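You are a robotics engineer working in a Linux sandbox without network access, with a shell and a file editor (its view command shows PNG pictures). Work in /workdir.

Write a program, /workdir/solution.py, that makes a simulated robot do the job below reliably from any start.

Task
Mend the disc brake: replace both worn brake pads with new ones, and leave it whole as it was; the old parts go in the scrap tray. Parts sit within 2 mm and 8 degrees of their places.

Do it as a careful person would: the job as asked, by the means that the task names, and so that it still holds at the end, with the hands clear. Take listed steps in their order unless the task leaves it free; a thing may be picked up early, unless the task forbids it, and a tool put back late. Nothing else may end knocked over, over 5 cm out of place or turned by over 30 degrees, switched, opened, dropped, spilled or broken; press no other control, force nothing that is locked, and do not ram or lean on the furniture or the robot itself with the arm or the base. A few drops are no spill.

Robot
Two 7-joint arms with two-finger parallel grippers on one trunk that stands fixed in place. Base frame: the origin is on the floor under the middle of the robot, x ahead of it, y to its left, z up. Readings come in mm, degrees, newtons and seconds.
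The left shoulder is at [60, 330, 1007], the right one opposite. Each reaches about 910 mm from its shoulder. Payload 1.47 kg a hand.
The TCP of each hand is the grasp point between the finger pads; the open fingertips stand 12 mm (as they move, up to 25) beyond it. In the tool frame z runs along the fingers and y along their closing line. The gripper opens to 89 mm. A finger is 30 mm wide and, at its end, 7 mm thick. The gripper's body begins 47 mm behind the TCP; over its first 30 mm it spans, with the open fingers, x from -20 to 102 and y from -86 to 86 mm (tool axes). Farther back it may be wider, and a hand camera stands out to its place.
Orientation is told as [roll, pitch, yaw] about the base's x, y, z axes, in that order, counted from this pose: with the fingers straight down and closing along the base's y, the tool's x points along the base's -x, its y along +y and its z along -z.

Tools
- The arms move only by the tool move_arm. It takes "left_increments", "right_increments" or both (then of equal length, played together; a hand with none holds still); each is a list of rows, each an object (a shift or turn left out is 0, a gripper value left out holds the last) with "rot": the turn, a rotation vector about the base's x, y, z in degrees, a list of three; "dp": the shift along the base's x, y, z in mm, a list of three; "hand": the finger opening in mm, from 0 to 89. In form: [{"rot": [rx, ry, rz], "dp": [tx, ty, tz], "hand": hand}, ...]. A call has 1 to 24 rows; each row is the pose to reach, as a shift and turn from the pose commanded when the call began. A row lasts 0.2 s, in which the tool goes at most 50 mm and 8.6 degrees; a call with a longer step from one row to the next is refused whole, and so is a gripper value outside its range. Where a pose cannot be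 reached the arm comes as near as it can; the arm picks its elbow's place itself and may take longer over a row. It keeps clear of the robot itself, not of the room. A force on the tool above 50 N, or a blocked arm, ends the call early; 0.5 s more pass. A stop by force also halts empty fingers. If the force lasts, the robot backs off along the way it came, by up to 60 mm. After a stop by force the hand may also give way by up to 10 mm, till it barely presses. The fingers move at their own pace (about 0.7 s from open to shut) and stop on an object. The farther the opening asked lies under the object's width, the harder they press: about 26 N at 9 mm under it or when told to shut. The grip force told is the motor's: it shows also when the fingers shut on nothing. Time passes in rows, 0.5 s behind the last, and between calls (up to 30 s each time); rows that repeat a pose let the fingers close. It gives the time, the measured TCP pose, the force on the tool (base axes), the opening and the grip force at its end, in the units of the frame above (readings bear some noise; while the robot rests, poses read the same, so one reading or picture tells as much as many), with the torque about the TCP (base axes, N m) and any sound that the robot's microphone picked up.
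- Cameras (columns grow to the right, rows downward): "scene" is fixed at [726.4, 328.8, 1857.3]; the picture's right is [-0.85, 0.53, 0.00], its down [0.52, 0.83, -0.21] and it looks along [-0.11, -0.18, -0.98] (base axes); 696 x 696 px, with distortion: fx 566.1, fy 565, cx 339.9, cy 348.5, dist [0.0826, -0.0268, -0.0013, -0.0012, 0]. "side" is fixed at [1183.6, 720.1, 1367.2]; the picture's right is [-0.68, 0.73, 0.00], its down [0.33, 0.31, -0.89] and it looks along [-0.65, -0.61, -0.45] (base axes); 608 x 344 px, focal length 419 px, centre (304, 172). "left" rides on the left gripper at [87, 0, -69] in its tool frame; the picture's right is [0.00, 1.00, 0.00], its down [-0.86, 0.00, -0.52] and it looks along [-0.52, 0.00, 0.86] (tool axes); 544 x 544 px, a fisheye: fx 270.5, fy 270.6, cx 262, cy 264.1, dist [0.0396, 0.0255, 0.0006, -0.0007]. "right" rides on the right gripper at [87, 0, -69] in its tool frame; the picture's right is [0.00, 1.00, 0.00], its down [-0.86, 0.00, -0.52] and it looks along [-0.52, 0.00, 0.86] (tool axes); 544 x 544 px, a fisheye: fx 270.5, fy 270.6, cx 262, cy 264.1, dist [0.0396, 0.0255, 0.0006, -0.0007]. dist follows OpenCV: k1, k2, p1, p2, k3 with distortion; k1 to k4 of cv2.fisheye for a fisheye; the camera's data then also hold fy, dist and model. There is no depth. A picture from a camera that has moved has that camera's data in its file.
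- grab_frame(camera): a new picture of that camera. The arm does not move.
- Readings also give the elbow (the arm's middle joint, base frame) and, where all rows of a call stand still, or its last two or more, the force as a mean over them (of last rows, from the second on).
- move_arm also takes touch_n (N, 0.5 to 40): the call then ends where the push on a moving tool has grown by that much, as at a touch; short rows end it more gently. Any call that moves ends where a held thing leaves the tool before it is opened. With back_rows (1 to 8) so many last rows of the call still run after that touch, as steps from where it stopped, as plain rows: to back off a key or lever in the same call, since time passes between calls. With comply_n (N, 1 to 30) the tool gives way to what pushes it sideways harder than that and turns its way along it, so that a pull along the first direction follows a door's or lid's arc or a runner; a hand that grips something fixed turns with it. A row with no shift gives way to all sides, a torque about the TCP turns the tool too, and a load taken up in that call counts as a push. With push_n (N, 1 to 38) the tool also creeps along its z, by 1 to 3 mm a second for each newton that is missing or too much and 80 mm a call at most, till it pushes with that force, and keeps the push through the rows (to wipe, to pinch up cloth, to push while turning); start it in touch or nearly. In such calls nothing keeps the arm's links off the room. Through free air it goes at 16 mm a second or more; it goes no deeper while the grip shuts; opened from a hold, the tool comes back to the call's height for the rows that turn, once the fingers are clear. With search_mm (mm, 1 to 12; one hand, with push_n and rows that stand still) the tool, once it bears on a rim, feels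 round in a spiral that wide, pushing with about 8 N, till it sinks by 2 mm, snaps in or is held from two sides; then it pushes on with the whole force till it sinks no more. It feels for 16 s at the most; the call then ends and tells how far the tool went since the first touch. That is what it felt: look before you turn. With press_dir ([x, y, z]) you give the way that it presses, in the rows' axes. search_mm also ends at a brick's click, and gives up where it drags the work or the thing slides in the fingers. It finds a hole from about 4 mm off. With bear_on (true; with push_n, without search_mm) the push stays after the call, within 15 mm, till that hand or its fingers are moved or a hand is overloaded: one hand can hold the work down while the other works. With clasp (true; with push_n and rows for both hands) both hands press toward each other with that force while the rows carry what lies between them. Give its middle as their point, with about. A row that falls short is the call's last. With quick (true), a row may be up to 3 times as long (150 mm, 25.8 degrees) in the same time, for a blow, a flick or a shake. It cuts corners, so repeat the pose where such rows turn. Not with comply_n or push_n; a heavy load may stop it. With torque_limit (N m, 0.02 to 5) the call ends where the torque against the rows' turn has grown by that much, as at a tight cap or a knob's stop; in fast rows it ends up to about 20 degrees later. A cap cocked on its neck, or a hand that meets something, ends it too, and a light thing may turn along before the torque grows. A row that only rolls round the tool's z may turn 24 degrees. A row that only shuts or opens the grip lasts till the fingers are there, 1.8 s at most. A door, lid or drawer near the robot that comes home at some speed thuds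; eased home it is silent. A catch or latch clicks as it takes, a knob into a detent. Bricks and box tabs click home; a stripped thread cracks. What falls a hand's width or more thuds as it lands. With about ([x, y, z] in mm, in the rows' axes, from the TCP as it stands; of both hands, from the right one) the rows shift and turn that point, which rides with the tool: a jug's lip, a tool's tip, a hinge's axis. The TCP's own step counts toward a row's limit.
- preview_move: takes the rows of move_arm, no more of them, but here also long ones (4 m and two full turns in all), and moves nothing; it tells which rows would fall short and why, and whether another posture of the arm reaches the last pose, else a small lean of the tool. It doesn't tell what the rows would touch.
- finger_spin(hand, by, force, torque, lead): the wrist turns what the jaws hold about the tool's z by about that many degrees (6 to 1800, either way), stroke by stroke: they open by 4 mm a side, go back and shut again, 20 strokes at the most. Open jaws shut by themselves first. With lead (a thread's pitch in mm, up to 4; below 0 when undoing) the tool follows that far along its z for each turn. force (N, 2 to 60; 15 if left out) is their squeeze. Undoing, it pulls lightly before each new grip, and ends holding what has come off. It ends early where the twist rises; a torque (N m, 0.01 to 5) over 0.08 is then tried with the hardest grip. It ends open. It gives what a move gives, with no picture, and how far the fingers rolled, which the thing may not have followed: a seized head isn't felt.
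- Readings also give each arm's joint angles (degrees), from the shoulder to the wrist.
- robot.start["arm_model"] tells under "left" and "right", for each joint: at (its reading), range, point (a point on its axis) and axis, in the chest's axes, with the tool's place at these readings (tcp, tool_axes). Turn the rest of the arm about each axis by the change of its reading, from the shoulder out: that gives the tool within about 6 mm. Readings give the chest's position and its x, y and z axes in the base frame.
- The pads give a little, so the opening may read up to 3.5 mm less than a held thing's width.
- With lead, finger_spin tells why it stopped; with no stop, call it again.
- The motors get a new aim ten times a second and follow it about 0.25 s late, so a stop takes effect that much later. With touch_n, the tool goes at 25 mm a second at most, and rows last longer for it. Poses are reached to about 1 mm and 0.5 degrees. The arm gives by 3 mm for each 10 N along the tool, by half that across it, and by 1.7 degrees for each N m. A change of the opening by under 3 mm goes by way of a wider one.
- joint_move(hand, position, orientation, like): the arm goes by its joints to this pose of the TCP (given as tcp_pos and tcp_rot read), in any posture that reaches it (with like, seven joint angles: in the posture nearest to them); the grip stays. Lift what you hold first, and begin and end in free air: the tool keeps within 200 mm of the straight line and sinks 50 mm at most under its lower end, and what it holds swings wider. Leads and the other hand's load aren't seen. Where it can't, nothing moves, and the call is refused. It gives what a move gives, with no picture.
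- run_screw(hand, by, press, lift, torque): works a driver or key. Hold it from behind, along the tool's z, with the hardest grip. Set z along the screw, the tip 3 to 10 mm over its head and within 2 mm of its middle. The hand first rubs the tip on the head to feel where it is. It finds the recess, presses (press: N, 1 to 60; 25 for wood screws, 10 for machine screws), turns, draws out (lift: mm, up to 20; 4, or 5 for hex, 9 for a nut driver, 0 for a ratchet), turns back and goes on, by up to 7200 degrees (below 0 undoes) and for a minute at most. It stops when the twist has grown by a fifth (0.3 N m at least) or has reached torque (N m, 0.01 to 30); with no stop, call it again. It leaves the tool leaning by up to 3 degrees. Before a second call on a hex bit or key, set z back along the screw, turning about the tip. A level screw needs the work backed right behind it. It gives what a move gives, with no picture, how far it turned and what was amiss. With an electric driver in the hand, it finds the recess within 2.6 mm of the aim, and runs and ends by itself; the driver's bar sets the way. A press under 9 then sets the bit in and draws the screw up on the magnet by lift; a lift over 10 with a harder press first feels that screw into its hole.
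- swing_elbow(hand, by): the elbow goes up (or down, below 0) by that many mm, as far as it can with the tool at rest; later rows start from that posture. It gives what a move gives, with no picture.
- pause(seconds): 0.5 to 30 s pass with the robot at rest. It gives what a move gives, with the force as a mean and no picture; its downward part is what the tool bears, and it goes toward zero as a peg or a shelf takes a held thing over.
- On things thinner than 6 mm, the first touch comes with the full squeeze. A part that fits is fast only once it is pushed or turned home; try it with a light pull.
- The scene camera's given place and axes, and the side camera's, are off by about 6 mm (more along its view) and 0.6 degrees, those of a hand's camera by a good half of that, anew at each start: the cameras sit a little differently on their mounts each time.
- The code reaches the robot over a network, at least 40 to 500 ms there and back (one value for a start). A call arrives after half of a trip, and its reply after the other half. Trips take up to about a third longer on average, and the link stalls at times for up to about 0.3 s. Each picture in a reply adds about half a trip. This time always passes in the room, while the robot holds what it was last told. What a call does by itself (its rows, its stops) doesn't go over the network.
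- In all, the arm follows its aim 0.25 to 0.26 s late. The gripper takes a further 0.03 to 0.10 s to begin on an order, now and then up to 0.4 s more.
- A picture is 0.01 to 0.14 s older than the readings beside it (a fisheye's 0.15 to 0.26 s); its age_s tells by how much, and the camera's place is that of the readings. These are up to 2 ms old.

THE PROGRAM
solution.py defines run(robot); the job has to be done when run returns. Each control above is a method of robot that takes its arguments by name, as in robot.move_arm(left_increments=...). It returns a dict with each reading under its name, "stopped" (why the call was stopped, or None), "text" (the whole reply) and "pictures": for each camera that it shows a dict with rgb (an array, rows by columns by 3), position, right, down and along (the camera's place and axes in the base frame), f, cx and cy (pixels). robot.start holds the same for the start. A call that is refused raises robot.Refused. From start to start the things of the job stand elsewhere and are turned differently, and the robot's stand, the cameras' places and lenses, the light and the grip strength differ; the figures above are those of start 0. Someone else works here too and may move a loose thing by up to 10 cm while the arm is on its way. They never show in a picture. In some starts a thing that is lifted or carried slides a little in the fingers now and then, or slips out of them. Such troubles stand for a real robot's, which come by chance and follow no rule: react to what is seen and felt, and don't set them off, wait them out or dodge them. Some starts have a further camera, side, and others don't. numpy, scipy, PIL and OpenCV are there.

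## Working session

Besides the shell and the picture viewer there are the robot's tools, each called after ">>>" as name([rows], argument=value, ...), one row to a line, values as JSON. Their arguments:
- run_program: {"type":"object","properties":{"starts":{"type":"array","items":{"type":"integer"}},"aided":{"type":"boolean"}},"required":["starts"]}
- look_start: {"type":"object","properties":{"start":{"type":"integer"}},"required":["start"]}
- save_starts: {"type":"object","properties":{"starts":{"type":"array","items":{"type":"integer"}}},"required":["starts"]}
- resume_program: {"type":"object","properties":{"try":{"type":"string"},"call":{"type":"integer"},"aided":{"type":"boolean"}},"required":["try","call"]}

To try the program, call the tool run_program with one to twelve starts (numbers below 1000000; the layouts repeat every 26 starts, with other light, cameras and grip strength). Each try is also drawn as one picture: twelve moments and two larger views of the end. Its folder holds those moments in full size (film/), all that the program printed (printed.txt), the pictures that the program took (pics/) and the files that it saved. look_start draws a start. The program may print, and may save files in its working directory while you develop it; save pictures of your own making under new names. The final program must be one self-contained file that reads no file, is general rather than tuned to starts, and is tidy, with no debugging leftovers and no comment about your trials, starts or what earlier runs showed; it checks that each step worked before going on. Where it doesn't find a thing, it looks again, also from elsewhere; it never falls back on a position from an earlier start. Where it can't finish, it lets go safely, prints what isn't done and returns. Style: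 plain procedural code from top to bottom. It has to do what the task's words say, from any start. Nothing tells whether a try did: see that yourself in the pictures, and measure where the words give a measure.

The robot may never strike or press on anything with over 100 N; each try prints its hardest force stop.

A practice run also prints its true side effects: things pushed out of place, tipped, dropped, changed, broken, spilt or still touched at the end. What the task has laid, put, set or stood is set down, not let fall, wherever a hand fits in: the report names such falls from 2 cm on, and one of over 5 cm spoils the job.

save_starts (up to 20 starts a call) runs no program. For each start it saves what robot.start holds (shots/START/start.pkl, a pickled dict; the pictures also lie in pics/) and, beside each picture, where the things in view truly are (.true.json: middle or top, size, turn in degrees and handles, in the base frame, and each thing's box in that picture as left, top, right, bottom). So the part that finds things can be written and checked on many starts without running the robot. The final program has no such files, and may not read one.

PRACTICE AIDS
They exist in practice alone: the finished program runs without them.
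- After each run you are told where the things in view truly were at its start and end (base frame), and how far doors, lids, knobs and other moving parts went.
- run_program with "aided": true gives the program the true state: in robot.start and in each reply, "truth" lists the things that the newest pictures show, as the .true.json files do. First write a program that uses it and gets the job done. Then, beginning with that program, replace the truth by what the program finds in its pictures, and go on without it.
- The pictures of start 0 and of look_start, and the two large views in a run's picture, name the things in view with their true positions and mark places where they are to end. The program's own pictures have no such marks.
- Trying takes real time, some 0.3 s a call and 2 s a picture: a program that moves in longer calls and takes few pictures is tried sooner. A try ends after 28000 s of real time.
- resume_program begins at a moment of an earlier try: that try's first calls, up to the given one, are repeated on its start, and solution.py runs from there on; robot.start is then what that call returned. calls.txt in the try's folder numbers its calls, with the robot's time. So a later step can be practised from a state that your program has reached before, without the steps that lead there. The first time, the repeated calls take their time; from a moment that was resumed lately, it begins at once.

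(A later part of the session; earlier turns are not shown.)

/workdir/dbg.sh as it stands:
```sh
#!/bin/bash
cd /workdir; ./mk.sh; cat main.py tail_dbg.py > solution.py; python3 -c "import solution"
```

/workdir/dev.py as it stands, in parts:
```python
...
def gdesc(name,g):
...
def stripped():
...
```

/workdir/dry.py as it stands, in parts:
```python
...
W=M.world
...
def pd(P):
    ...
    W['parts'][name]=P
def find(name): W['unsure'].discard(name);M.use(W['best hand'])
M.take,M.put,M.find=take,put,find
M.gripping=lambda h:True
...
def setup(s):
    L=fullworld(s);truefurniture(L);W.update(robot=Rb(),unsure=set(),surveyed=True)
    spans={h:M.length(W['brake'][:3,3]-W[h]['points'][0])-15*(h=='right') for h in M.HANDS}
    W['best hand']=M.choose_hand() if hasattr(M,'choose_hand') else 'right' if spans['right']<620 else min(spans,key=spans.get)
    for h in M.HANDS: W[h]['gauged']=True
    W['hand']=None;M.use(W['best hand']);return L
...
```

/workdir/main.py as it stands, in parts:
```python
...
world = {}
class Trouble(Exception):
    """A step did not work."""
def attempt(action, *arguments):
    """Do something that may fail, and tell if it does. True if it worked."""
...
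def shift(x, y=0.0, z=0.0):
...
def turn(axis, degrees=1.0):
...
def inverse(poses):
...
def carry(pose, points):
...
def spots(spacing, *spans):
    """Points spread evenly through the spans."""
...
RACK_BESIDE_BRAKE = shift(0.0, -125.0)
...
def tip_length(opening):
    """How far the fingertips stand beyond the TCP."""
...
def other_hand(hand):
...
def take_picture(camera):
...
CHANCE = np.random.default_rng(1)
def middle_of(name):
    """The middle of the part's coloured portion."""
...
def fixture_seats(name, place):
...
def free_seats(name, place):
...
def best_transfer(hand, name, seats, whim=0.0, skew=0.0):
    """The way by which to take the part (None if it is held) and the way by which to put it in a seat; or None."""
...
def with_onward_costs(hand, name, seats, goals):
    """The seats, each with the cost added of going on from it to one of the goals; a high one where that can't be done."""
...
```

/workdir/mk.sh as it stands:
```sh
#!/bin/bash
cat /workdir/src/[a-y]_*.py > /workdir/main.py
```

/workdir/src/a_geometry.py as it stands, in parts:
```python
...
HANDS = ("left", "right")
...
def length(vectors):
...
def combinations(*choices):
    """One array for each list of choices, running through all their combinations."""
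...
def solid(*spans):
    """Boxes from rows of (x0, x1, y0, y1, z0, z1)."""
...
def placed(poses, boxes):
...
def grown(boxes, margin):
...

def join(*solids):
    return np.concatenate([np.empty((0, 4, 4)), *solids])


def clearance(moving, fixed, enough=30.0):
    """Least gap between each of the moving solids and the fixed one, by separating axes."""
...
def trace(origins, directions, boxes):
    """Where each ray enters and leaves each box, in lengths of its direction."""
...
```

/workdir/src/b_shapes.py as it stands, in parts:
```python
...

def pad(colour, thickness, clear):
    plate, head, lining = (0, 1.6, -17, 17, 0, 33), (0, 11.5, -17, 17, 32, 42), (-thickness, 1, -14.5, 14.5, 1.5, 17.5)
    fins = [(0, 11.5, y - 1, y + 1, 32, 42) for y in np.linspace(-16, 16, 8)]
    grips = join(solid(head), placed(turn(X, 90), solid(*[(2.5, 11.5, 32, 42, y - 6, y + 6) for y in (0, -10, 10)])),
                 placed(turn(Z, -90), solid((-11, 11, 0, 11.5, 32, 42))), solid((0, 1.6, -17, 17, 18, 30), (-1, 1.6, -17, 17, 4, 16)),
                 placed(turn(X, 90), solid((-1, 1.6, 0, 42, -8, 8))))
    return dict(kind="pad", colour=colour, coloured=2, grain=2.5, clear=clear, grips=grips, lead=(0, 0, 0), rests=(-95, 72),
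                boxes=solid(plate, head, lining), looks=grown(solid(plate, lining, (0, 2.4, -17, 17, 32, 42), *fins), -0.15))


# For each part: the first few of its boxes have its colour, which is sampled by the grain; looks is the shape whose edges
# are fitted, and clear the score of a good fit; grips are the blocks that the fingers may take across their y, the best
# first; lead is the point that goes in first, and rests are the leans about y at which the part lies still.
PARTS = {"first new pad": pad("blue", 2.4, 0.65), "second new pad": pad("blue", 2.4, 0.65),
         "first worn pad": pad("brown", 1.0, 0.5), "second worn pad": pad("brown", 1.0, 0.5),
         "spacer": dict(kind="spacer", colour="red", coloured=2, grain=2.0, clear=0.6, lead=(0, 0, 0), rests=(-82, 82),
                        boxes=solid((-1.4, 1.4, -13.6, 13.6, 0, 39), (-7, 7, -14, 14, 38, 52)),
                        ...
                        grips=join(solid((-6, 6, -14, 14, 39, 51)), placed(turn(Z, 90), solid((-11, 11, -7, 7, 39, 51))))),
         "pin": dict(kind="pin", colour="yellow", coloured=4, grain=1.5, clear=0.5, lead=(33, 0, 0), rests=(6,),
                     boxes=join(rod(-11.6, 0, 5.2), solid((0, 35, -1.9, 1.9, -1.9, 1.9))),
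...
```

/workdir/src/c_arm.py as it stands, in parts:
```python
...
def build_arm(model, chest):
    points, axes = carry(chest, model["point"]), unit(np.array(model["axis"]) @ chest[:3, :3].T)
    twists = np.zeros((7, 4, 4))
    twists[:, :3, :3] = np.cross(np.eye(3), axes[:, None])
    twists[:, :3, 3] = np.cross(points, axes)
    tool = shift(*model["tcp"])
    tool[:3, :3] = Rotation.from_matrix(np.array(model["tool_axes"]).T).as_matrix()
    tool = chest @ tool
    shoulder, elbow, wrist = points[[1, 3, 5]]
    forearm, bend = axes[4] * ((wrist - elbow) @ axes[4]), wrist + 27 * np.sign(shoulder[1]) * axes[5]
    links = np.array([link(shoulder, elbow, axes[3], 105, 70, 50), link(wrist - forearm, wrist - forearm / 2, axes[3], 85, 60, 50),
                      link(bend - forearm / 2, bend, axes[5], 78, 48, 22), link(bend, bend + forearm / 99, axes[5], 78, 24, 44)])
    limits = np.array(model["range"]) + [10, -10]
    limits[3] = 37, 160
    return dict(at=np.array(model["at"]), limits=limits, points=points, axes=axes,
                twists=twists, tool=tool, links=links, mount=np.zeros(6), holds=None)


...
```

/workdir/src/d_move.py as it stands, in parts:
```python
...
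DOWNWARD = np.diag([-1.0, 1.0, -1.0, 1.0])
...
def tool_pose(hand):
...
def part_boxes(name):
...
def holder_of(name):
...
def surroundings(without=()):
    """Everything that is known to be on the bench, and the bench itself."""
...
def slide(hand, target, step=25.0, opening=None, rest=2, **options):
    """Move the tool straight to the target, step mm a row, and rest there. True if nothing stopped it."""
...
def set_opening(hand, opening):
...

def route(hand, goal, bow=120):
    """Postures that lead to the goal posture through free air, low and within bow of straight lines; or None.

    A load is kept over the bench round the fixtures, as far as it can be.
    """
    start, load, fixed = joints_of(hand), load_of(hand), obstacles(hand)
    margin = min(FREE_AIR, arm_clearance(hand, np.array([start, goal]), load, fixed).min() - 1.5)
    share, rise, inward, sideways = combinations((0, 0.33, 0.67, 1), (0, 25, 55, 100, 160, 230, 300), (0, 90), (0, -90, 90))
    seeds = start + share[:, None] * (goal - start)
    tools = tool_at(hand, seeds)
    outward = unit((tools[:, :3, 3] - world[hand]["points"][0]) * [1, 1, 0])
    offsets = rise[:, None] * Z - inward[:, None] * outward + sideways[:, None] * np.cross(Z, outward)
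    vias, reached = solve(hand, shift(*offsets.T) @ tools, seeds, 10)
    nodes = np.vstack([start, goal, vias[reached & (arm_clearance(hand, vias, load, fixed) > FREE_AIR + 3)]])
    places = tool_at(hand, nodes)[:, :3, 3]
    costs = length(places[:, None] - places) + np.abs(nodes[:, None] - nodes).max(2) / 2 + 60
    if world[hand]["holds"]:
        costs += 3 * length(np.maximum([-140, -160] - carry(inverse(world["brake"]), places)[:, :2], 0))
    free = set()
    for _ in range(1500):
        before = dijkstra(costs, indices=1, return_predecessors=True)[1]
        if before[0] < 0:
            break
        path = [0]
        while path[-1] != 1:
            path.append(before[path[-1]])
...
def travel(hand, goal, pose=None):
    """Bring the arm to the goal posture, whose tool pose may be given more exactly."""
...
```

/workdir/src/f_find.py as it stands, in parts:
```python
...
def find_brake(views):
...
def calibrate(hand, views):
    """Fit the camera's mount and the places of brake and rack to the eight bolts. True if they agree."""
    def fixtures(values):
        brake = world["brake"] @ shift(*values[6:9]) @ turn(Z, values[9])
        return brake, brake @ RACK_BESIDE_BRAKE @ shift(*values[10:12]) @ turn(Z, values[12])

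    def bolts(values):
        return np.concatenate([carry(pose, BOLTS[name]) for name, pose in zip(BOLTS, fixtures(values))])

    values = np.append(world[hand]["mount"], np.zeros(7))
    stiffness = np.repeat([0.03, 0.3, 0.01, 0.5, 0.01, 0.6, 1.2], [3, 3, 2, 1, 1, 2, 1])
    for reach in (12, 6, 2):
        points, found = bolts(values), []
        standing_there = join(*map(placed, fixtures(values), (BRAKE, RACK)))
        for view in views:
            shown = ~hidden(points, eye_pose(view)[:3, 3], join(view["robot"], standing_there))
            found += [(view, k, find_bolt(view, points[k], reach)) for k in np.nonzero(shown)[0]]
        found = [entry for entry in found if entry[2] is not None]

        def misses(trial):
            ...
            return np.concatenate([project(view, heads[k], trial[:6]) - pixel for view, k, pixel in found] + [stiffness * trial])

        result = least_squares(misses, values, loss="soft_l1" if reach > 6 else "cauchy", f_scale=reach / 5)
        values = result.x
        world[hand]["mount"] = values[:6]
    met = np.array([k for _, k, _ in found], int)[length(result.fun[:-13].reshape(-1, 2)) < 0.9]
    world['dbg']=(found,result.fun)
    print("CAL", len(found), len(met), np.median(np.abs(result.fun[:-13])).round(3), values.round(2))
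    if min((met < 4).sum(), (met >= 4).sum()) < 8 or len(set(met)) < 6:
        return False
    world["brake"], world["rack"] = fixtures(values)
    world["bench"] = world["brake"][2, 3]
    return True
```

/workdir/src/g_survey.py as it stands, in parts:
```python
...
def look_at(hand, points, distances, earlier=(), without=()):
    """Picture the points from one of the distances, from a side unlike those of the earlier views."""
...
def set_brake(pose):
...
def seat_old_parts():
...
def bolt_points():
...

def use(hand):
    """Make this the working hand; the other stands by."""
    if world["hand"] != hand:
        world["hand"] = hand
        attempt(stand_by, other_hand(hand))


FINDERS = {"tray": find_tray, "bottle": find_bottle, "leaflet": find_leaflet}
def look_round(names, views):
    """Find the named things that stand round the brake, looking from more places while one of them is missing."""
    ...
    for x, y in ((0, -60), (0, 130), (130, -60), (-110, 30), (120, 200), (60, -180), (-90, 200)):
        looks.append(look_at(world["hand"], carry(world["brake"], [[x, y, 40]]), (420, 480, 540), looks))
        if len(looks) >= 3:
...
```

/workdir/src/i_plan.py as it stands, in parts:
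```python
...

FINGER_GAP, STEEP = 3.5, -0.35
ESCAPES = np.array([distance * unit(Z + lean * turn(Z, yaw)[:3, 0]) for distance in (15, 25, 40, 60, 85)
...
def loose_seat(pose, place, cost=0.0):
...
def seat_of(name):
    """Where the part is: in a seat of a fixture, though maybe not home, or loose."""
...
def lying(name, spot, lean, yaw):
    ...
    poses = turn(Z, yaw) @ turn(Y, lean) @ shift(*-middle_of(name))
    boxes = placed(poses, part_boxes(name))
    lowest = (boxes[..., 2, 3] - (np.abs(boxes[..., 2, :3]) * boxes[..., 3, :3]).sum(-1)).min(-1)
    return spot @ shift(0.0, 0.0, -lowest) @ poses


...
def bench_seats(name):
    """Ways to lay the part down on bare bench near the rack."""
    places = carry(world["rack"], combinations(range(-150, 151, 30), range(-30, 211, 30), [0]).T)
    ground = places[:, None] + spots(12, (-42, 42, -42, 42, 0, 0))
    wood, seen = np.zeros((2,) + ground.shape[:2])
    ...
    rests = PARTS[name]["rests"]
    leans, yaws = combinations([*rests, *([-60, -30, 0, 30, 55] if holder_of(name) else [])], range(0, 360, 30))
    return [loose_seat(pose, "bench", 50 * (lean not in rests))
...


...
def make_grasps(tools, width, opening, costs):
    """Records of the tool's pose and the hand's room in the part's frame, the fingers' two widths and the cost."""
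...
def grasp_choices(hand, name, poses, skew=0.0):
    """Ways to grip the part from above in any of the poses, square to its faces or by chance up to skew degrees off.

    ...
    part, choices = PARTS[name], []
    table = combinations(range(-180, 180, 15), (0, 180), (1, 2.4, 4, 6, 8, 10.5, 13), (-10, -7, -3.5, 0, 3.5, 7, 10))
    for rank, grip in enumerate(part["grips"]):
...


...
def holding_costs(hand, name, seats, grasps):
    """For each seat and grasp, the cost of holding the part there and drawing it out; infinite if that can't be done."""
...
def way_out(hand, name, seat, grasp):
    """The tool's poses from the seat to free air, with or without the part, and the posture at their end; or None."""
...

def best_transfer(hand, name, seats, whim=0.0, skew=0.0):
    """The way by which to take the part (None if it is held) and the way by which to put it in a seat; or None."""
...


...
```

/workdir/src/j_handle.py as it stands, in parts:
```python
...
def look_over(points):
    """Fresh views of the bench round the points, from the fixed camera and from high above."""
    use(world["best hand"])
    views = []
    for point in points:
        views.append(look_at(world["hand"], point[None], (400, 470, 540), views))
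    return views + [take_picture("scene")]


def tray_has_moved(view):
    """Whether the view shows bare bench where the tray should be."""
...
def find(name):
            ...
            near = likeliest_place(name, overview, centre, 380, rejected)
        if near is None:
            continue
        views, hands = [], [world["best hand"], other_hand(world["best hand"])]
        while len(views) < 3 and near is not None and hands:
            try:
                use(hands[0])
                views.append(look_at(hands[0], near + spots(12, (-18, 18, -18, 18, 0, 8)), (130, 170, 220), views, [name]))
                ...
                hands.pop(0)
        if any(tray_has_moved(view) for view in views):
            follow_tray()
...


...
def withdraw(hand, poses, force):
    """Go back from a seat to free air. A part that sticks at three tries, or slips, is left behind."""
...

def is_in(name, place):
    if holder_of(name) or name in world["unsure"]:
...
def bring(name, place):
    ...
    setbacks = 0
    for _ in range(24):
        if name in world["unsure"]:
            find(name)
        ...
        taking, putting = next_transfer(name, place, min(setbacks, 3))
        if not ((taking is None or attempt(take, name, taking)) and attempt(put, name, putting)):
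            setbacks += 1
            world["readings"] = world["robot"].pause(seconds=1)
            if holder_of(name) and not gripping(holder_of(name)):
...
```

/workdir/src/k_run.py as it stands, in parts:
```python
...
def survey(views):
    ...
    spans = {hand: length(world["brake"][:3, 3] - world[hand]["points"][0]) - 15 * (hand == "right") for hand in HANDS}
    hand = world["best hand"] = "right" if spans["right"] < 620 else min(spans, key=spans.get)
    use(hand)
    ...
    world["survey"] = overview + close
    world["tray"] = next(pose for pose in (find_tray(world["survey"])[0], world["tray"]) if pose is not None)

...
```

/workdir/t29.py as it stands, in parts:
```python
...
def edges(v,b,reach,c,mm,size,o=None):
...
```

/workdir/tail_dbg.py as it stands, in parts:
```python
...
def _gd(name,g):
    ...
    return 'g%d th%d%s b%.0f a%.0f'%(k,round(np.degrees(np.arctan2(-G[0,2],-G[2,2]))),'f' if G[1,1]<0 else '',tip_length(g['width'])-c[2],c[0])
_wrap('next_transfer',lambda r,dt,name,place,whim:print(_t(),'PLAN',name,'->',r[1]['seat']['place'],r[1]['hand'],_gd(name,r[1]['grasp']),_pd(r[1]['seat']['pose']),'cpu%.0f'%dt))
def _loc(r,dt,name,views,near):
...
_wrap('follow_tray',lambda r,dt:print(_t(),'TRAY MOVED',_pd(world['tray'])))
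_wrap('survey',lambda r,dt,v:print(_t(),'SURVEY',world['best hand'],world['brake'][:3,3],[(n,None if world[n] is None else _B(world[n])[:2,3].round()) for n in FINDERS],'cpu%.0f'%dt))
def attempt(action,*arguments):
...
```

```bash
cd /workdir; cat > t50.py <<'E'
from dry import *
for s in (15,1,16,5,21):
    setup(s);stripped();name='first new pad'
    if s==1: W['parts']['second new pad']=M.fixture_seats(name,'rack')[3]['pose']
    seats=[x for x in M.free_seats(name,'bench') if x['pose'][2,0]>0];goals=M.free_seats(name,'rack')
    print(s,len(seats),len(goals))
    for h in M.HANDS:
        t=time.time();on=M.with_onward_costs(h,name,seats,goals);c=np.array([x['cost'] for x in on]);print(h,(c<40).sum(),time.time()-t)
        keep=W['parts'][name]
        for k in np.argsort(c)[:6]:
            if c[k]>=40: break
            W['parts'][name]=on[k]['pose'];r=M.best_transfer(h,name,goals)
            print('  ',pd(on[k]['pose']),c[k].round(1),r and (gdesc(name,r[1]['grasp']),pd(r[1]['seat']['pose'])))
        W['parts'][name]=keep
E
python3 t50.py
```

```text
15 72 4
left 12 1.7183332443237305
   [161.  43.   4.] x[-0.  -0.1  1. ] z[-0.5 -0.9 -0.1] 10.1 ('g0 th45f b4 a-10', '[ -40. -125.    8.] x[-1.  0.  0.] z[0. 0. 1.]')
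   [161. 103.   4.] x[-0.  -0.1  1. ] z[-0.5 -0.9 -0.1] 10.2 ('g0 th45f b4 a-10', '[ -40. -125.    8.] x[-1.  0.  0.] z[0. 0. 1.]')
   [-150.   16.    4.] x[-0.  -0.1  1. ] z[-0.  -1.  -0.1] 10.9 ('g0 th45f b4 a-10', '[ -40. -125.    8.] x[-1.  0.  0.] z[0. 0. 1.]')
   [-128.   -5.    4.] x[-0.1  0.   1. ] z[-1.   0.  -0.1] 11.2 ('g0 th45f b4 a-10', '[ -40. -125.    8.] x[-1.  0.  0.] z[0. 0. 1.]')
   [-168.    6.    4.] x[ 0.1 -0.   1. ] z[ 0.9 -0.5 -0.1] 13.6 ('g0 th60 b4 a10', '[ -40. -125.    8.] x[-1.  0.  0.] z[0. 0. 1.]')
   [-139.   13.    4.] x[-0.  -0.1  1. ] z[-0.5 -0.9 -0.1] 13.7 ('g0 th60 b4 a10', '[ -40. -125.    8.] x[-1.  0.  0.] z[0. 0. 1.]')
right 2 1.6457271575927734
   [ 90. 106.   4.] x[-0.  -0.1  1. ] z[-0.  -1.  -0.1] 14.3 None
   [120. -14.   4.] x[-0.  -0.1  1. ] z[-0.  -1.  -0.1] 15.1 ('g0 th30f b6 a-10', '[ -83. -125.    8.] x[ 1. -0.  0.] z[0. 0. 1.]')
1 72 2
left 5 1.0474534034729004
   [161. 103.   4.] x[-0.  -0.1  1. ] z[-0.5 -0.9 -0.1] 10.5 ('g0 th45f b4 a-10', '[ -84. -125.    8.] x[-1.  0.  0.] z[0. 0. 1.]')
   [161.  43.   4.] x[-0.  -0.1  1. ] z[-0.5 -0.9 -0.1] 10.7 ('g0 th45f b4 a-10', '[ -84. -125.    8.] x[-1.  0.  0.] z[0. 0. 1.]')
   [  90. -177.    4.] x[-0.   0.1  1. ] z[-0.   1.  -0.1] 10.7 ('g0 th45f b4 a-10', '[ -84. -125.    8.] x[-1.  0.  0.] z[0. 0. 1.]')
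   [ 101. -137.    4.] x[-0.  -0.1  1. ] z[-0.5 -0.9 -0.1] 10.7 ('g0 th45f b4 a-10', '[ -84. -125.    8.] x[-1.  0.  0.] z[0. 0. 1.]')
   [-161.  -23.    4.] x[0.  0.1 1. ] z[ 0.5  0.9 -0.1] 13.0 ('g0 th45f b2 a-10', '[ -84. -125.    8.] x[-1.  0.  0.] z[0. 0. 1.]')
right 0 0.7903039455413818
16 72 4
left 7 1.7176756858825684
   [161. 103.   4.] x[-0.  -0.1  1. ] z[-0.5 -0.9 -0.1] 10.3 ('g0 th45f b4 a-10', '[ -40. -125.    8.] x[-1.  0.  0.] z[0. 0. 1.]')
   [161.  43.   4.] x[-0.  -0.1  1. ] z[-0.5 -0.9 -0.1] 10.3 ('g0 th45f b4 a-10', '[ -40. -125.    8.] x[-1.  0.  0.] z[0. 0. 1.]')
   [  90. -177.    4.] x[-0.   0.1  1. ] z[-0.   1.  -0.1] 10.7 ('g0 th45f b4 a-10', '[ -40. -125.    8.] x[-1.  0.  0.] z[0. 0. 1.]')
   [-131.  -16.    4.] x[-0.1  0.   1. ] z[-0.9  0.5 -0.1] 11.4 ('g0 th45f b4 a-10', '[ -40. -125.    8.] x[-1.  0.  0.] z[0. 0. 1.]')
   [-161.  -24.    4.] x[0.  0.1 1. ] z[ 0.5  0.9 -0.1] 11.9 ('g0 th45f b2 a-10', '[ -40. -125.    8.] x[-1.  0.  0.] z[0. 0. 1.]')
   [-150.   16.    4.] x[ 0.  -0.1  1. ] z[ 0.  -1.  -0.1] 12.6 ('g0 th45f b4 a-10', '[ -40. -125.    8.] x[-1.  0.  0.] z[0. 0. 1.]')
right 3 1.5027093887329102
   [90. 46.  4.] x[ 0.  -0.1  1. ] z[ 0.  -1.  -0.1] 14.1 None
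   [  90. -134.    4.] x[ 0.  -0.1  1. ] z[ 0.  -1.  -0.1] 14.1 ('g0 th30f b4 a-10', '[ -83. -125.    8.] x[ 1. -0.  0.] z[0. 0. 1.]')
   [ 101. -137.    4.] x[-0.  -0.1  1. ] z[-0.5 -0.9 -0.1] 14.3 ('g0 th30f b4 a-10', '[ -83. -125.    8.] x[ 1. -0.  0.] z[0. 0. 1.]')
5 72 4
left 8 1.7572336196899414
   [  90. -134.    4.] x[-0.  -0.1  1. ] z[-0.  -1.  -0.1] 10.0 ('g0 th45f b4 a-10', '[ -40. -125.    8.] x[-1.  0.  0.] z[0. 0. 1.]')
   [161.  43.   4.] x[-0.  -0.1  1. ] z[-0.5 -0.9 -0.1] 10.1 ('g0 th45f b4 a-10', '[ -40. -125.    8.] x[-1.  0.  0.] z[0. 0. 1.]')
   [161. 103.   4.] x[-0.  -0.1  1. ] z[-0.5 -0.9 -0.1] 13.4 ('g0 th45f b1 a-10', '[ -40. -125.    8.] x[-1.  0.  0.] z[0. 0. 1.]')
   [ 101. -136.    4.] x[-0.  -0.1  1. ] z[-0.5 -0.9 -0.1] 13.4 ('g0 th60 b4 a10', '[ -40. -125.    8.] x[-1.  0.  0.] z[0. 0. 1.]')
   [131. -17.   4.] x[-0.  -0.1  1. ] z[-0.5 -0.9 -0.1] 13.6 ('g0 th60 b4 a10', '[ -40. -125.    8.] x[-1.  0.  0.] z[0. 0. 1.]')
   [ 90. 106.   4.] x[-0.  -0.1  1. ] z[-0.  -1.  -0.1] 14.1 ('g0 th60 b4 a10', '[ -40. -125.    8.] x[-1.  0.  0.] z[0. 0. 1.]')
right 1 1.730818271636963
   [ 101. -136.    4.] x[-0.  -0.1  1. ] z[-0.5 -0.9 -0.1] 14.2 ('g0 th30f b4 a-10', '[ -40. -125.    8.] x[-1.  0.  0.] z[0. 0. 1.]')
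21 72 4
left 8 1.6607837677001953
   [161.  13.   4.] x[-0.  -0.1  1. ] z[-0.5 -0.9 -0.1] 10.0 ('g0 th45f b4 a-10', '[ -40. -125.    8.] x[-1.  0.  0.] z[0. 0. 1.]')
   [  90. -134.    4.] x[-0.  -0.1  1. ] z[-0.  -1.  -0.1] 10.0 ('g0 th45f b4 a-10', '[ -40. -125.    8.] x[-1.  0.  0.] z[0. 0. 1.]')
   [161.  73.   4.] x[-0.  -0.1  1. ] z[-0.5 -0.9 -0.1] 10.9 ('g0 th45f b4 a-10', '[ -40. -125.    8.] x[-1.  0.  0.] z[0. 0. 1.]')
   [ 101. -137.    4.] x[-0.  -0.1  1. ] z[-0.5 -0.9 -0.1] 13.5 ('g0 th60 b4 a10', '[ -40. -125.    8.] x[-1.  0.  0.] z[0. 0. 1.]')
   [169.   5.   4.] x[-0.1 -0.   1. ] z[-0.9 -0.5 -0.1] 13.6 ('g0 th60 b4 a10', '[ -40. -125.    8.] x[-1.  0.  0.] z[0. 0. 1.]')
   [ 90. 106.   4.] x[-0.  -0.1  1. ] z[-0.  -1.  -0.1] 14.1 ('g0 th60 b4 a10', '[ -40. -125.    8.] x[-1.  0.  0.] z[0. 0. 1.]')
right 1 1.5261502265930176
   [ 101. -137.    4.] x[-0.  -0.1  1. ] z[-0.5 -0.9 -0.1] 14.2 ('g0 th30f b4 a-10', '[ -40. -125.    8.] x[-1.  0.  0.] z[0. 0. 1.]')
```

```bash
cd /workdir; cp -r src src_026; python3 - <<'E'
import re
def sub(f,a,b,n=1):
    s=open('src/'+f).read(); assert s.count(a)>=1,(f,a); open('src/'+f,'w').write(s.replace(a,b) if n==0 else s.replace(a,b,n))

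# ---- gauging either hand
sub('c_arm.py','mount=np.zeros(6), holds=None)','mount=np.zeros(6), gauged=False, holds=None)')
sub('f_find.py','''    """Fit the camera's mount and the places of brake and rack to the eight bolts. True if they agree."""''',
 '''    """Fit the camera's mount and, unless they are known, the places of brake and rack to the eight bolts. True if they agree."""''')
sub('f_find.py','''    values = np.append(world[hand]["mount"], np.zeros(7))
    stiffness = np.repeat([0.03, 0.3, 0.01, 0.5, 0.01, 0.6, 1.2], [3, 3, 2, 1, 1, 2, 1])
''','''    values, stiffness = np.zeros(13), np.repeat([0.03, 0.3, 0.01, 0.5, 0.01, 0.6, 1.2], [3, 3, 2, 1, 1, 2, 1])
    stiffness[6:] += 10 * world[other_hand(hand)]["gauged"]
''')
sub('f_find.py','''        return brake, brake @ RACK_BESIDE_BRAKE @ shift(*values[10:12]) @ turn(Z, values[12])
''','''        return brake, brake @ inverse(world["brake"]) @ world["rack"] @ shift(*values[10:12]) @ turn(Z, values[12])
''')
sub('f_find.py','''len(set(met)) < 6:
        return False
''','''len(set(met)) < 6:
        world[hand]["mount"] = np.zeros(6)
        return False
''')
sub('g_survey.py','''def use(hand):
    """Make this the working hand; the other stands by."""
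    if world["hand"] != hand:
        world["hand"] = hand
        attempt(stand_by, other_hand(hand))
''','''def gauge(hand):
    """Picture the bolts of brake and rack from more and more sides, till the hand's camera is gauged. Returns the views."""
    views = []
    while len(views) < 9:
        views.append(look_at(hand, bolt_points(), (210, 260, 330), views))
        brake = find_brake(views)[0] if len(views) in (5, 7) and not world[other_hand(hand)]["gauged"] else None
        if brake is not None:
            set_brake(brake)
        if len(views) >= 5 and calibrate(hand, views):
            world[hand]["gauged"] = True
            return views
    raise Trouble("the %s hand can't make out the bolts of brake and rack" % hand)


def use(hand):
    """Make this the working hand; the other stands by."""
    if world["hand"] != hand:
        world["hand"] = hand
        attempt(stand_by, other_hand(hand))
        if world["surveyed"] and not world[hand]["gauged"]:
            attempt(gauge, hand)


def look(points, distances, earlier=(), without=()):
    """Picture the points with the working hand, or else with the other."""
    try:
        return look_at(world["hand"], points, distances, earlier, without)
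    except Trouble:
        use(other_hand(world["hand"]))
        return look_at(world["hand"], points, distances, earlier, without)
''')
sub('g_survey.py','''looks.append(look_at(world["hand"], carry(world["brake"], [[x, y, 40]]), (420, 480, 540), looks))''','''looks.append(look(carry(world["brake"], [[x, y, 40]]), (420, 480, 540), looks))''')
s=open('src/k_run.py').read()
a=s.index('    hand = world["best hand"] = ');b=s.index('    world["tray"] = next(')
s=s[:a]+'''    use("right" if spans["right"] < 620 else min(spans, key=spans.get))
    views = views + [take_picture("scene")]
    overview = look_round(FINDERS, views)
    world["surveyed"] = True
    brake = find_brake(views + overview)[0]
    if brake is not None:
        set_brake(brake)
    world["survey"] = overview + gauge(world["hand"])
    seat_old_parts()
'''+s[b:]
open('src/k_run.py','w').write(s)

# ---- looking for parts with whichever hand is at work
sub('j_handle.py','''    use(world["best hand"])
    views = []
    for point in points:
        views.append(look_at(world["hand"], point[None], (400, 470, 540), views))
''','''    views = []
    for point in points:
        views.append(look(point[None], (400, 470, 540), views))
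''')
s=open('src/j_handle.py').read()
a=s.index('        if near is None:\n            continue');b=s.index('        if any(tray_has_moved(view)')
s=s[:a]+'''        if near is None:
            continue
        views = []
        for _ in range(3):
            attempt(lambda: views.append(look(near + spots(12, (-18, 18, -18, 18, 0, 8)), (130, 170, 220), views, [name])))
'''+s[b:]
open('src/j_handle.py','w').write(s)
E
grep -n "best hand" src/*.py
```

```text
src/i_plan.py:221:    hands = [holder] if holder else [world["best hand"], other_hand(world["best hand"])]
src/i_plan.py:228:                seats = with_onward_costs(world["best hand"], name, seats, free_seats(name, "tray" if place == "tray" else "rack"))
```

```bash
cd /workdir; python3 - <<'E'
def sub(f,a,b,n=1):
    s=open('src/'+f).read(); assert s.count(a)>=1,(f,a); open('src/'+f,'w').write(s.replace(a,b) if n==0 else s.replace(a,b,n))
sub('j_handle.py','''        for _ in range(3):
            attempt(lambda: views.append(look(near + spots(12, (-18, 18, -18, 18, 0, 8)), (130, 170, 220), views, [name])))
''','''        for _ in range(3):
            if not attempt(lambda: views.append(look(near + spots(12, (-18, 18, -18, 18, 0, 8)), (130, 170, 220), views, [name]))):
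                break
''')
sub('g_survey.py','''    except Trouble:
        use(other_hand''','''    except Trouble:
        if world[world["hand"]]["holds"]:
            raise
        use(other_hand''')
sub('g_survey.py','"""Picture the points with the working hand, or else with the other."""','"""Picture the points with the working hand or, if that can\'t and is empty, with the other."""')

sub('d_move.py','''def route(hand, goal, bow=120):''','''def off_work_area(points):
    """How far the points lie beyond the fixtures toward the bench's near edges."""
    return length(np.maximum([-140, -160] - carry(inverse(world["brake"]), points)[:, :2], 0))


def route(hand, goal, bow=120):''')
sub('d_move.py','''costs += 3 * length(np.maximum([-140, -160] - carry(inverse(world["brake"]), places)[:, :2], 0))''','costs += 3 * off_work_area(places)')

# ---- bites per part
sub('b_shapes.py','''clear=clear, grips=grips, lead=(0, 0, 0), rests=(-95, 72),
                boxes=''','''clear=clear, grips=grips, bites=BITES, lead=(0, 0, 0), rests=(-95, 72),
                boxes=''')
sub('b_shapes.py','''def pad(colour''','''BITES = (1, 2.4, 4, 6, 8, 10.5, 13)


def pad(colour''')
sub('b_shapes.py','grain=2.0, clear=0.6, lead','grain=2.0, clear=0.6, bites=BITES, lead')
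sub('b_shapes.py','grain=1.5, clear=0.5, lead=(33, 0, 0), rests=(6,),','grain=1.5, clear=0.5, bites=(3.1, 4.4), lead=(33, 0, 0), rests=(0, 6),')
sub('b_shapes.py','''the best
# first; lead is''','''the best
# first, and bites how far past a block's middle they may reach; lead is''')
sub('i_plan.py','(0, 180), (1, 2.4, 4, 6, 8, 10.5, 13), (-10','(0, 180), part["bites"], (-10')

s=open('src/i_plan.py').read()
s=s.replace('''    places = carry(world["rack"], combinations(range(-150, 151, 30), range(-30, 211, 30), [0]).T)
''','''    places = carry(world["rack"], combinations(range(-150, 151, 30), range(-30, 211, 30), [0]).T + CHANCE.uniform(-8, 8, 3) * [1, 1, 0])
''').replace('''else [])], range(0, 360, 30))''','''else [])], np.arange(0, 360, 30) + CHANCE.uniform(0, 30))''').replace('"""Ways to lay the part down on bare bench near the rack."""','"""Ways, a little different each time, to lay the part down on bare bench near the rack."""')
a=s.index('def best_transfer')
s=s[:a]+'''def best_transfer(hand, name, seats, grasps, whim):
    """The cheapest way to take the part with one of the grasps (None if it is held), the way to a seat, and their cost; or None."""
    held = holder_of(name)
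    costs = np.zeros(1) if held else grasps["cost"] + holding_costs(hand, name, [seat_of(name)], grasps)[0]
    costs += whim * CHANCE.random(len(grasps)) + CHANGE_OF_HANDS * (hand != world["hand"])
    usable = np.argsort(costs)[:min(np.isfinite(costs).sum(), 20000 // (len(seats) + 1))]
    grasps, table = grasps[usable], holding_costs(hand, name, seats, grasps[usable]) + costs[usable]
    table += (np.array([seat["cost"] for seat in seats]) + whim * CHANCE.random(len(seats)))[:, None]
    for _ in range(40):
        if not np.isfinite(table).any():
            break
        s, g = np.unravel_index(table.argmin(), table.shape)
        taking = None if held else way_out(hand, name, seat_of(name), grasps[g])
        putting = way_out(hand, name, seats[s], grasps[g])
        if putting and (held or taking):
            return taking, putting, table[s, g]
        table[s if held or taking else slice(None), g] = np.inf
    return None


def with_onward_costs(name, seats, goals):
    """The seats, each with the cost added of going on from it to one of the goals; a high one where no hand can do that."""
    onward = np.full(len(seats), 40.0)
    for hand in HANDS:
        grasps = grasp_choices(hand, name, np.array([goal["pose"] for goal in goals]).reshape(-1, 4, 4))
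        costs = holding_costs(hand, name, goals, grasps) + np.array([goal["cost"] for goal in goals])[:, None]
        costs = grasps["cost"] + costs.min(0, initial=np.inf) + CHANGE_OF_HANDS * (hand != world["hand"])
        usable = np.argsort(costs)[:min(np.isfinite(costs).sum(), 40000 // (len(seats) + 1))]
        table = holding_costs(hand, name, seats, grasps[usable]) + costs[usable]
        for s in np.nonzero(table.min(1, initial=np.inf) < onward)[0]:
            if way_out(hand, name, seats[s], grasps[usable[table[s].argmin()]]):
                onward[s] = table[s].min()
    return [dict(seat, cost=seat["cost"] + cost) for seat, cost in zip(seats, onward)]


def drag_seats(name):
    """Poses to which the part can slide from where it lies; the more room they give, the better."""
    pose, fixed = world["parts"][name], surroundings([name])[1:]
    heading, distance = combinations(range(0, 360, 20), (20, 35, 50))
    paths = shift(*(turn(Z, heading)[:, :3, 0] * distance[:, None]).T[..., None] * np.linspace(0, 1, 11)) @ pose
    gaps = clearance(placed(paths.reshape(-1, 4, 4), part_boxes(name)), fixed).reshape(paths.shape[:2])
    middles = carry(paths[:, -1], middle_of(name)[None])[:, 0]
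    taller = fixed[heights(fixed)[1] > heights(placed(pose, part_boxes(name)))[0].min() + 2]
    room = clearance(placed(shift(*middles.T), solid((0, 0, 0, 0, -50, 150))), taller, 50)
    costs = (50 - room) / 2 + distance / 20 + off_work_area(middles) / 2
    free = gaps.min(1) > min(gaps[0, 0], 0) - 0.7
    return [loose_seat(end, "bench", cost) for end, cost in zip(paths[free, -1], costs[free])]


def fingertip_presses(name):
    """Ways to set the shut fingers on top of the part, in the form of grasps."""
    pose = world["parts"][name]
    above = carry(pose, middle_of(name)) + spots(2, (-30, 30, -30, 30, 60, 60))
    enter, leave = trace(above, -Z, placed(pose, grown(part_boxes(name), -0.5)))
    depths = np.where(enter < leave, enter, np.inf).min(1)
    tops = (above - depths.min() * Z)[depths < depths.min() + 1]
    yaw, lean, roll = combinations(range(0, 360, 20), range(-60, 61, 15), (-30, 0, 30))
    tools = turn(Z, yaw) @ turn(Y, lean) @ turn(X, roll) @ DOWNWARD
    lowest = np.c_[-np.sign(tools[:, 2, :2].round(3)) * [12.5, 7], np.full(len(tools), tip_length(0))]
    tools = shift(*tops.mean(0)) @ tools @ shift(*-lowest.T)
    return make_grasps(inverse(pose) @ tools, 0.0, 0.0, np.abs(roll) / 15)


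def next_transfer(name, place, whim):
    """The ways for the part's next move toward the place: straight there, or else to the rack or bench for a new grip.

    The brake is served from the rack alone, where the part stands square. A hold that fails three times is given up. A part
    that lies too close to something for a square grip is dragged clear or gripped askew.
    """
    holder, now = holder_of(name), seat_of(name)["place"]
    stations = {"brake": ["rack", "bench"], "rack": ["rack", "bench"], "tray": ["tray", "bench"], "bench": ["bench"]}[place]
    if place == "brake" and not holder and now in ("brake", "rack"):
        stations = ["brake", "rack", "bench"] if now == "brake" else ["brake", "bench"]
    if holder and world[holder]["tries"] >= 3:
        stations = ["bench"]
    options = [(station, 0) for station in stations] + ([] if holder else [("bench", 10), ("bench", 18), ("bench", 25), ("bench", 25)])
    if not holder and now in ("bench", "tray"):
        options.insert(len(stations) + (CHANCE.random() < whim / 5), ("drag", 0))
    seats = {}
    for station, skew in options:
        if station not in seats:
            seats[station] = drag_seats(name) if station == "drag" else free_seats(name, station)
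            if holder:
                fitting = np.isfinite(holding_costs(holder, name, seats[station], world[holder]["grasp"][None]))
                seats[station] = list(itertools.compress(seats[station], fitting))
            if station == "bench":
                seats[station] = with_onward_costs(name, seats[station], free_seats(name, "tray" if place == "tray" else "rack"))
        transfers = []
        for hand in [holder] if holder else HANDS:
            grasps = (world[hand]["grasp"][None] if holder else fingertip_presses(name) if station == "drag"
                      else grasp_choices(hand, name, world["parts"][name][None], skew))
            transfers.append(best_transfer(hand, name, seats[station], grasps, whim))
        if any(transfers):
            return min(filter(None, transfers), key=lambda transfer: transfer[2])[:2]
    raise Trouble("there is no way to move the %s" % name)
'''
s=s.replace('FINGER_GAP, STEEP = 3.5, -0.35','FINGER_GAP, STEEP, CHANGE_OF_HANDS = 3.5, -0.35, 3.0')
s=s.replace('''    boxes = placed(poses, part_boxes(name))
    lowest = (boxes[..., 2, 3] - (np.abs(boxes[..., 2, :3]) * boxes[..., 3, :3]).sum(-1)).min(-1)
    return spot @ shift(0.0, 0.0, -lowest) @ poses''','''    return spot @ shift(0.0, 0.0, -heights(placed(poses, part_boxes(name)))[0].min(-1)) @ poses''')
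open('src/i_plan.py','w').write(s)
sub('a_geometry.py','''def join(*solids):''','''def heights(boxes):
    """The lowest and the highest level of each box."""
    spread = (np.abs(boxes[..., 2, :3]) * boxes[..., 3, :3]).sum(-1)
    return boxes[..., 2, 3] - spread, boxes[..., 2, 3] + spread


def join(*solids):''')

sub('j_handle.py','''def is_in(name, place):''','''def drag(name, first, last):
    """Set the shut fingers lightly on the part and draw it along to where there is room to grip it."""
    hand, poses = first["hand"], first["poses"]
    use(hand)
    set_opening(hand, 0)
    travel(hand, first["joints"], poses[2])
    world["unsure"].add(name)
    beyond = shift(*(poses[0] - poses[1])[:3, 3] / 2) @ poses[0]
    touched = slide(hand, poses[1], step=4, rest=0, touch_n=3) and not slide(hand, beyond, step=1.2, touch_n=2)
    if touched and slide(hand, last["poses"][0], step=3, push_n=4, press_dir=[0, 0, -1]):
        poses, world[hand]["aim"], world["parts"][name] = last["poses"], tool_pose(hand), last["seat"]["pose"]
    withdraw(hand, poses, 10)
    set_opening(hand, 40)
    if poses is first["poses"]:
        raise Trouble("the %s could not be dragged" % name)


def is_in(name, place):''')
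sub('j_handle.py','''        if not ((taking is None or attempt(take, name, taking)) and attempt(put, name, putting)):
            setbacks += 1
''','''        if putting["grasp"]["width"] == 0:
            attempt(drag, name, taking, putting)
            setbacks += 1
        elif not ((taking is None or attempt(take, name, taking)) and attempt(put, name, putting)):
            setbacks += 1
''')
sub('j_handle.py','for _ in range(24):\n        if name in','for _ in range(16):\n        if name in')
s=open('dry.py').read()
s=s.replace("""    W['best hand']=M.choose_hand() if hasattr(M,'choose_hand') else 'right' if spans['right']<620 else min(spans,key=spans.get)""","""    W['best hand']='right' if spans['right']<620 else min(spans,key=spans.get)""").replace(";M.use(W['best hand'])\nM.take","\ndef drag(name,a,b): M.use(a['hand']);M.travel(a['hand'],a['joints']);W['parts'][name]=b['seat']['pose']\nM.drag=drag\nM.take")
s=s.replace("gdesc(name,r[1]['grasp'])","gdesc(name,r[1]['grasp']) if r[1]['grasp']['width'] else 'DRAG'")
open('dry.py','w').write(s)
s=open('tail_dbg.py').read()
s=s.replace("_gd(name,r[1]['grasp'])","_gd(name,r[1]['grasp']) if r[1]['grasp']['width'] else 'DRAG'").replace("world['best hand']","world['hand']")
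open('tail_dbg.py','w').write(s)
E
export OMP_NUM_THREADS=1; ./mk.sh; (timeout 570 python3 dry.py 0 2 4 6 8 10 12 14 16 18 20 22 24 > o2/a.txt 2>&1 &) ; timeout 570 python3 dry.py 1 3 5 7 9 11 13 15 17 19 21 23 25 > o2/b.txt 2>&1; sleep 20; grep -hE "^==|LOOP|Not done|Error|DRAG|Setback" o2/a.txt o2/b.txt
```

```text
== 0 right n 19 84s
== 2 right n 12 22s
== 4 right n 20 57s
== 6 right n 11 19s
== 8 right n 11 17s
== 10 right n 12 26s
== 12 right n 11 19s
== 14 right n 13 34s
  second new pad -> bench right DRAG [-105.  -55.    8.] x[ 0.3  0.1 -0.9] z[0.9 0.4 0.3] cpu7
== 16 right n 13 32s
== 18 left n 10 13s
== 20 right n 11 17s
== 22 right n 13 25s
== 24 right n 15 44s
== 1 right n 21 87s
== 3 left n 12 25s
LOOP
== 5 right n 31 156s
  Setback: the second new pad could not be brought to the rack
== 7 right n 13 33s
== 9 right n 10 12s
== 11 right n 15 38s
== 13 right n 12 24s
== 15 right n 12 23s
== 17 right n 12 23s
== 19 right n 12 29s
== 21 right n 13 36s
== 23 left n 10 12s
== 25 right n 10 12s
```

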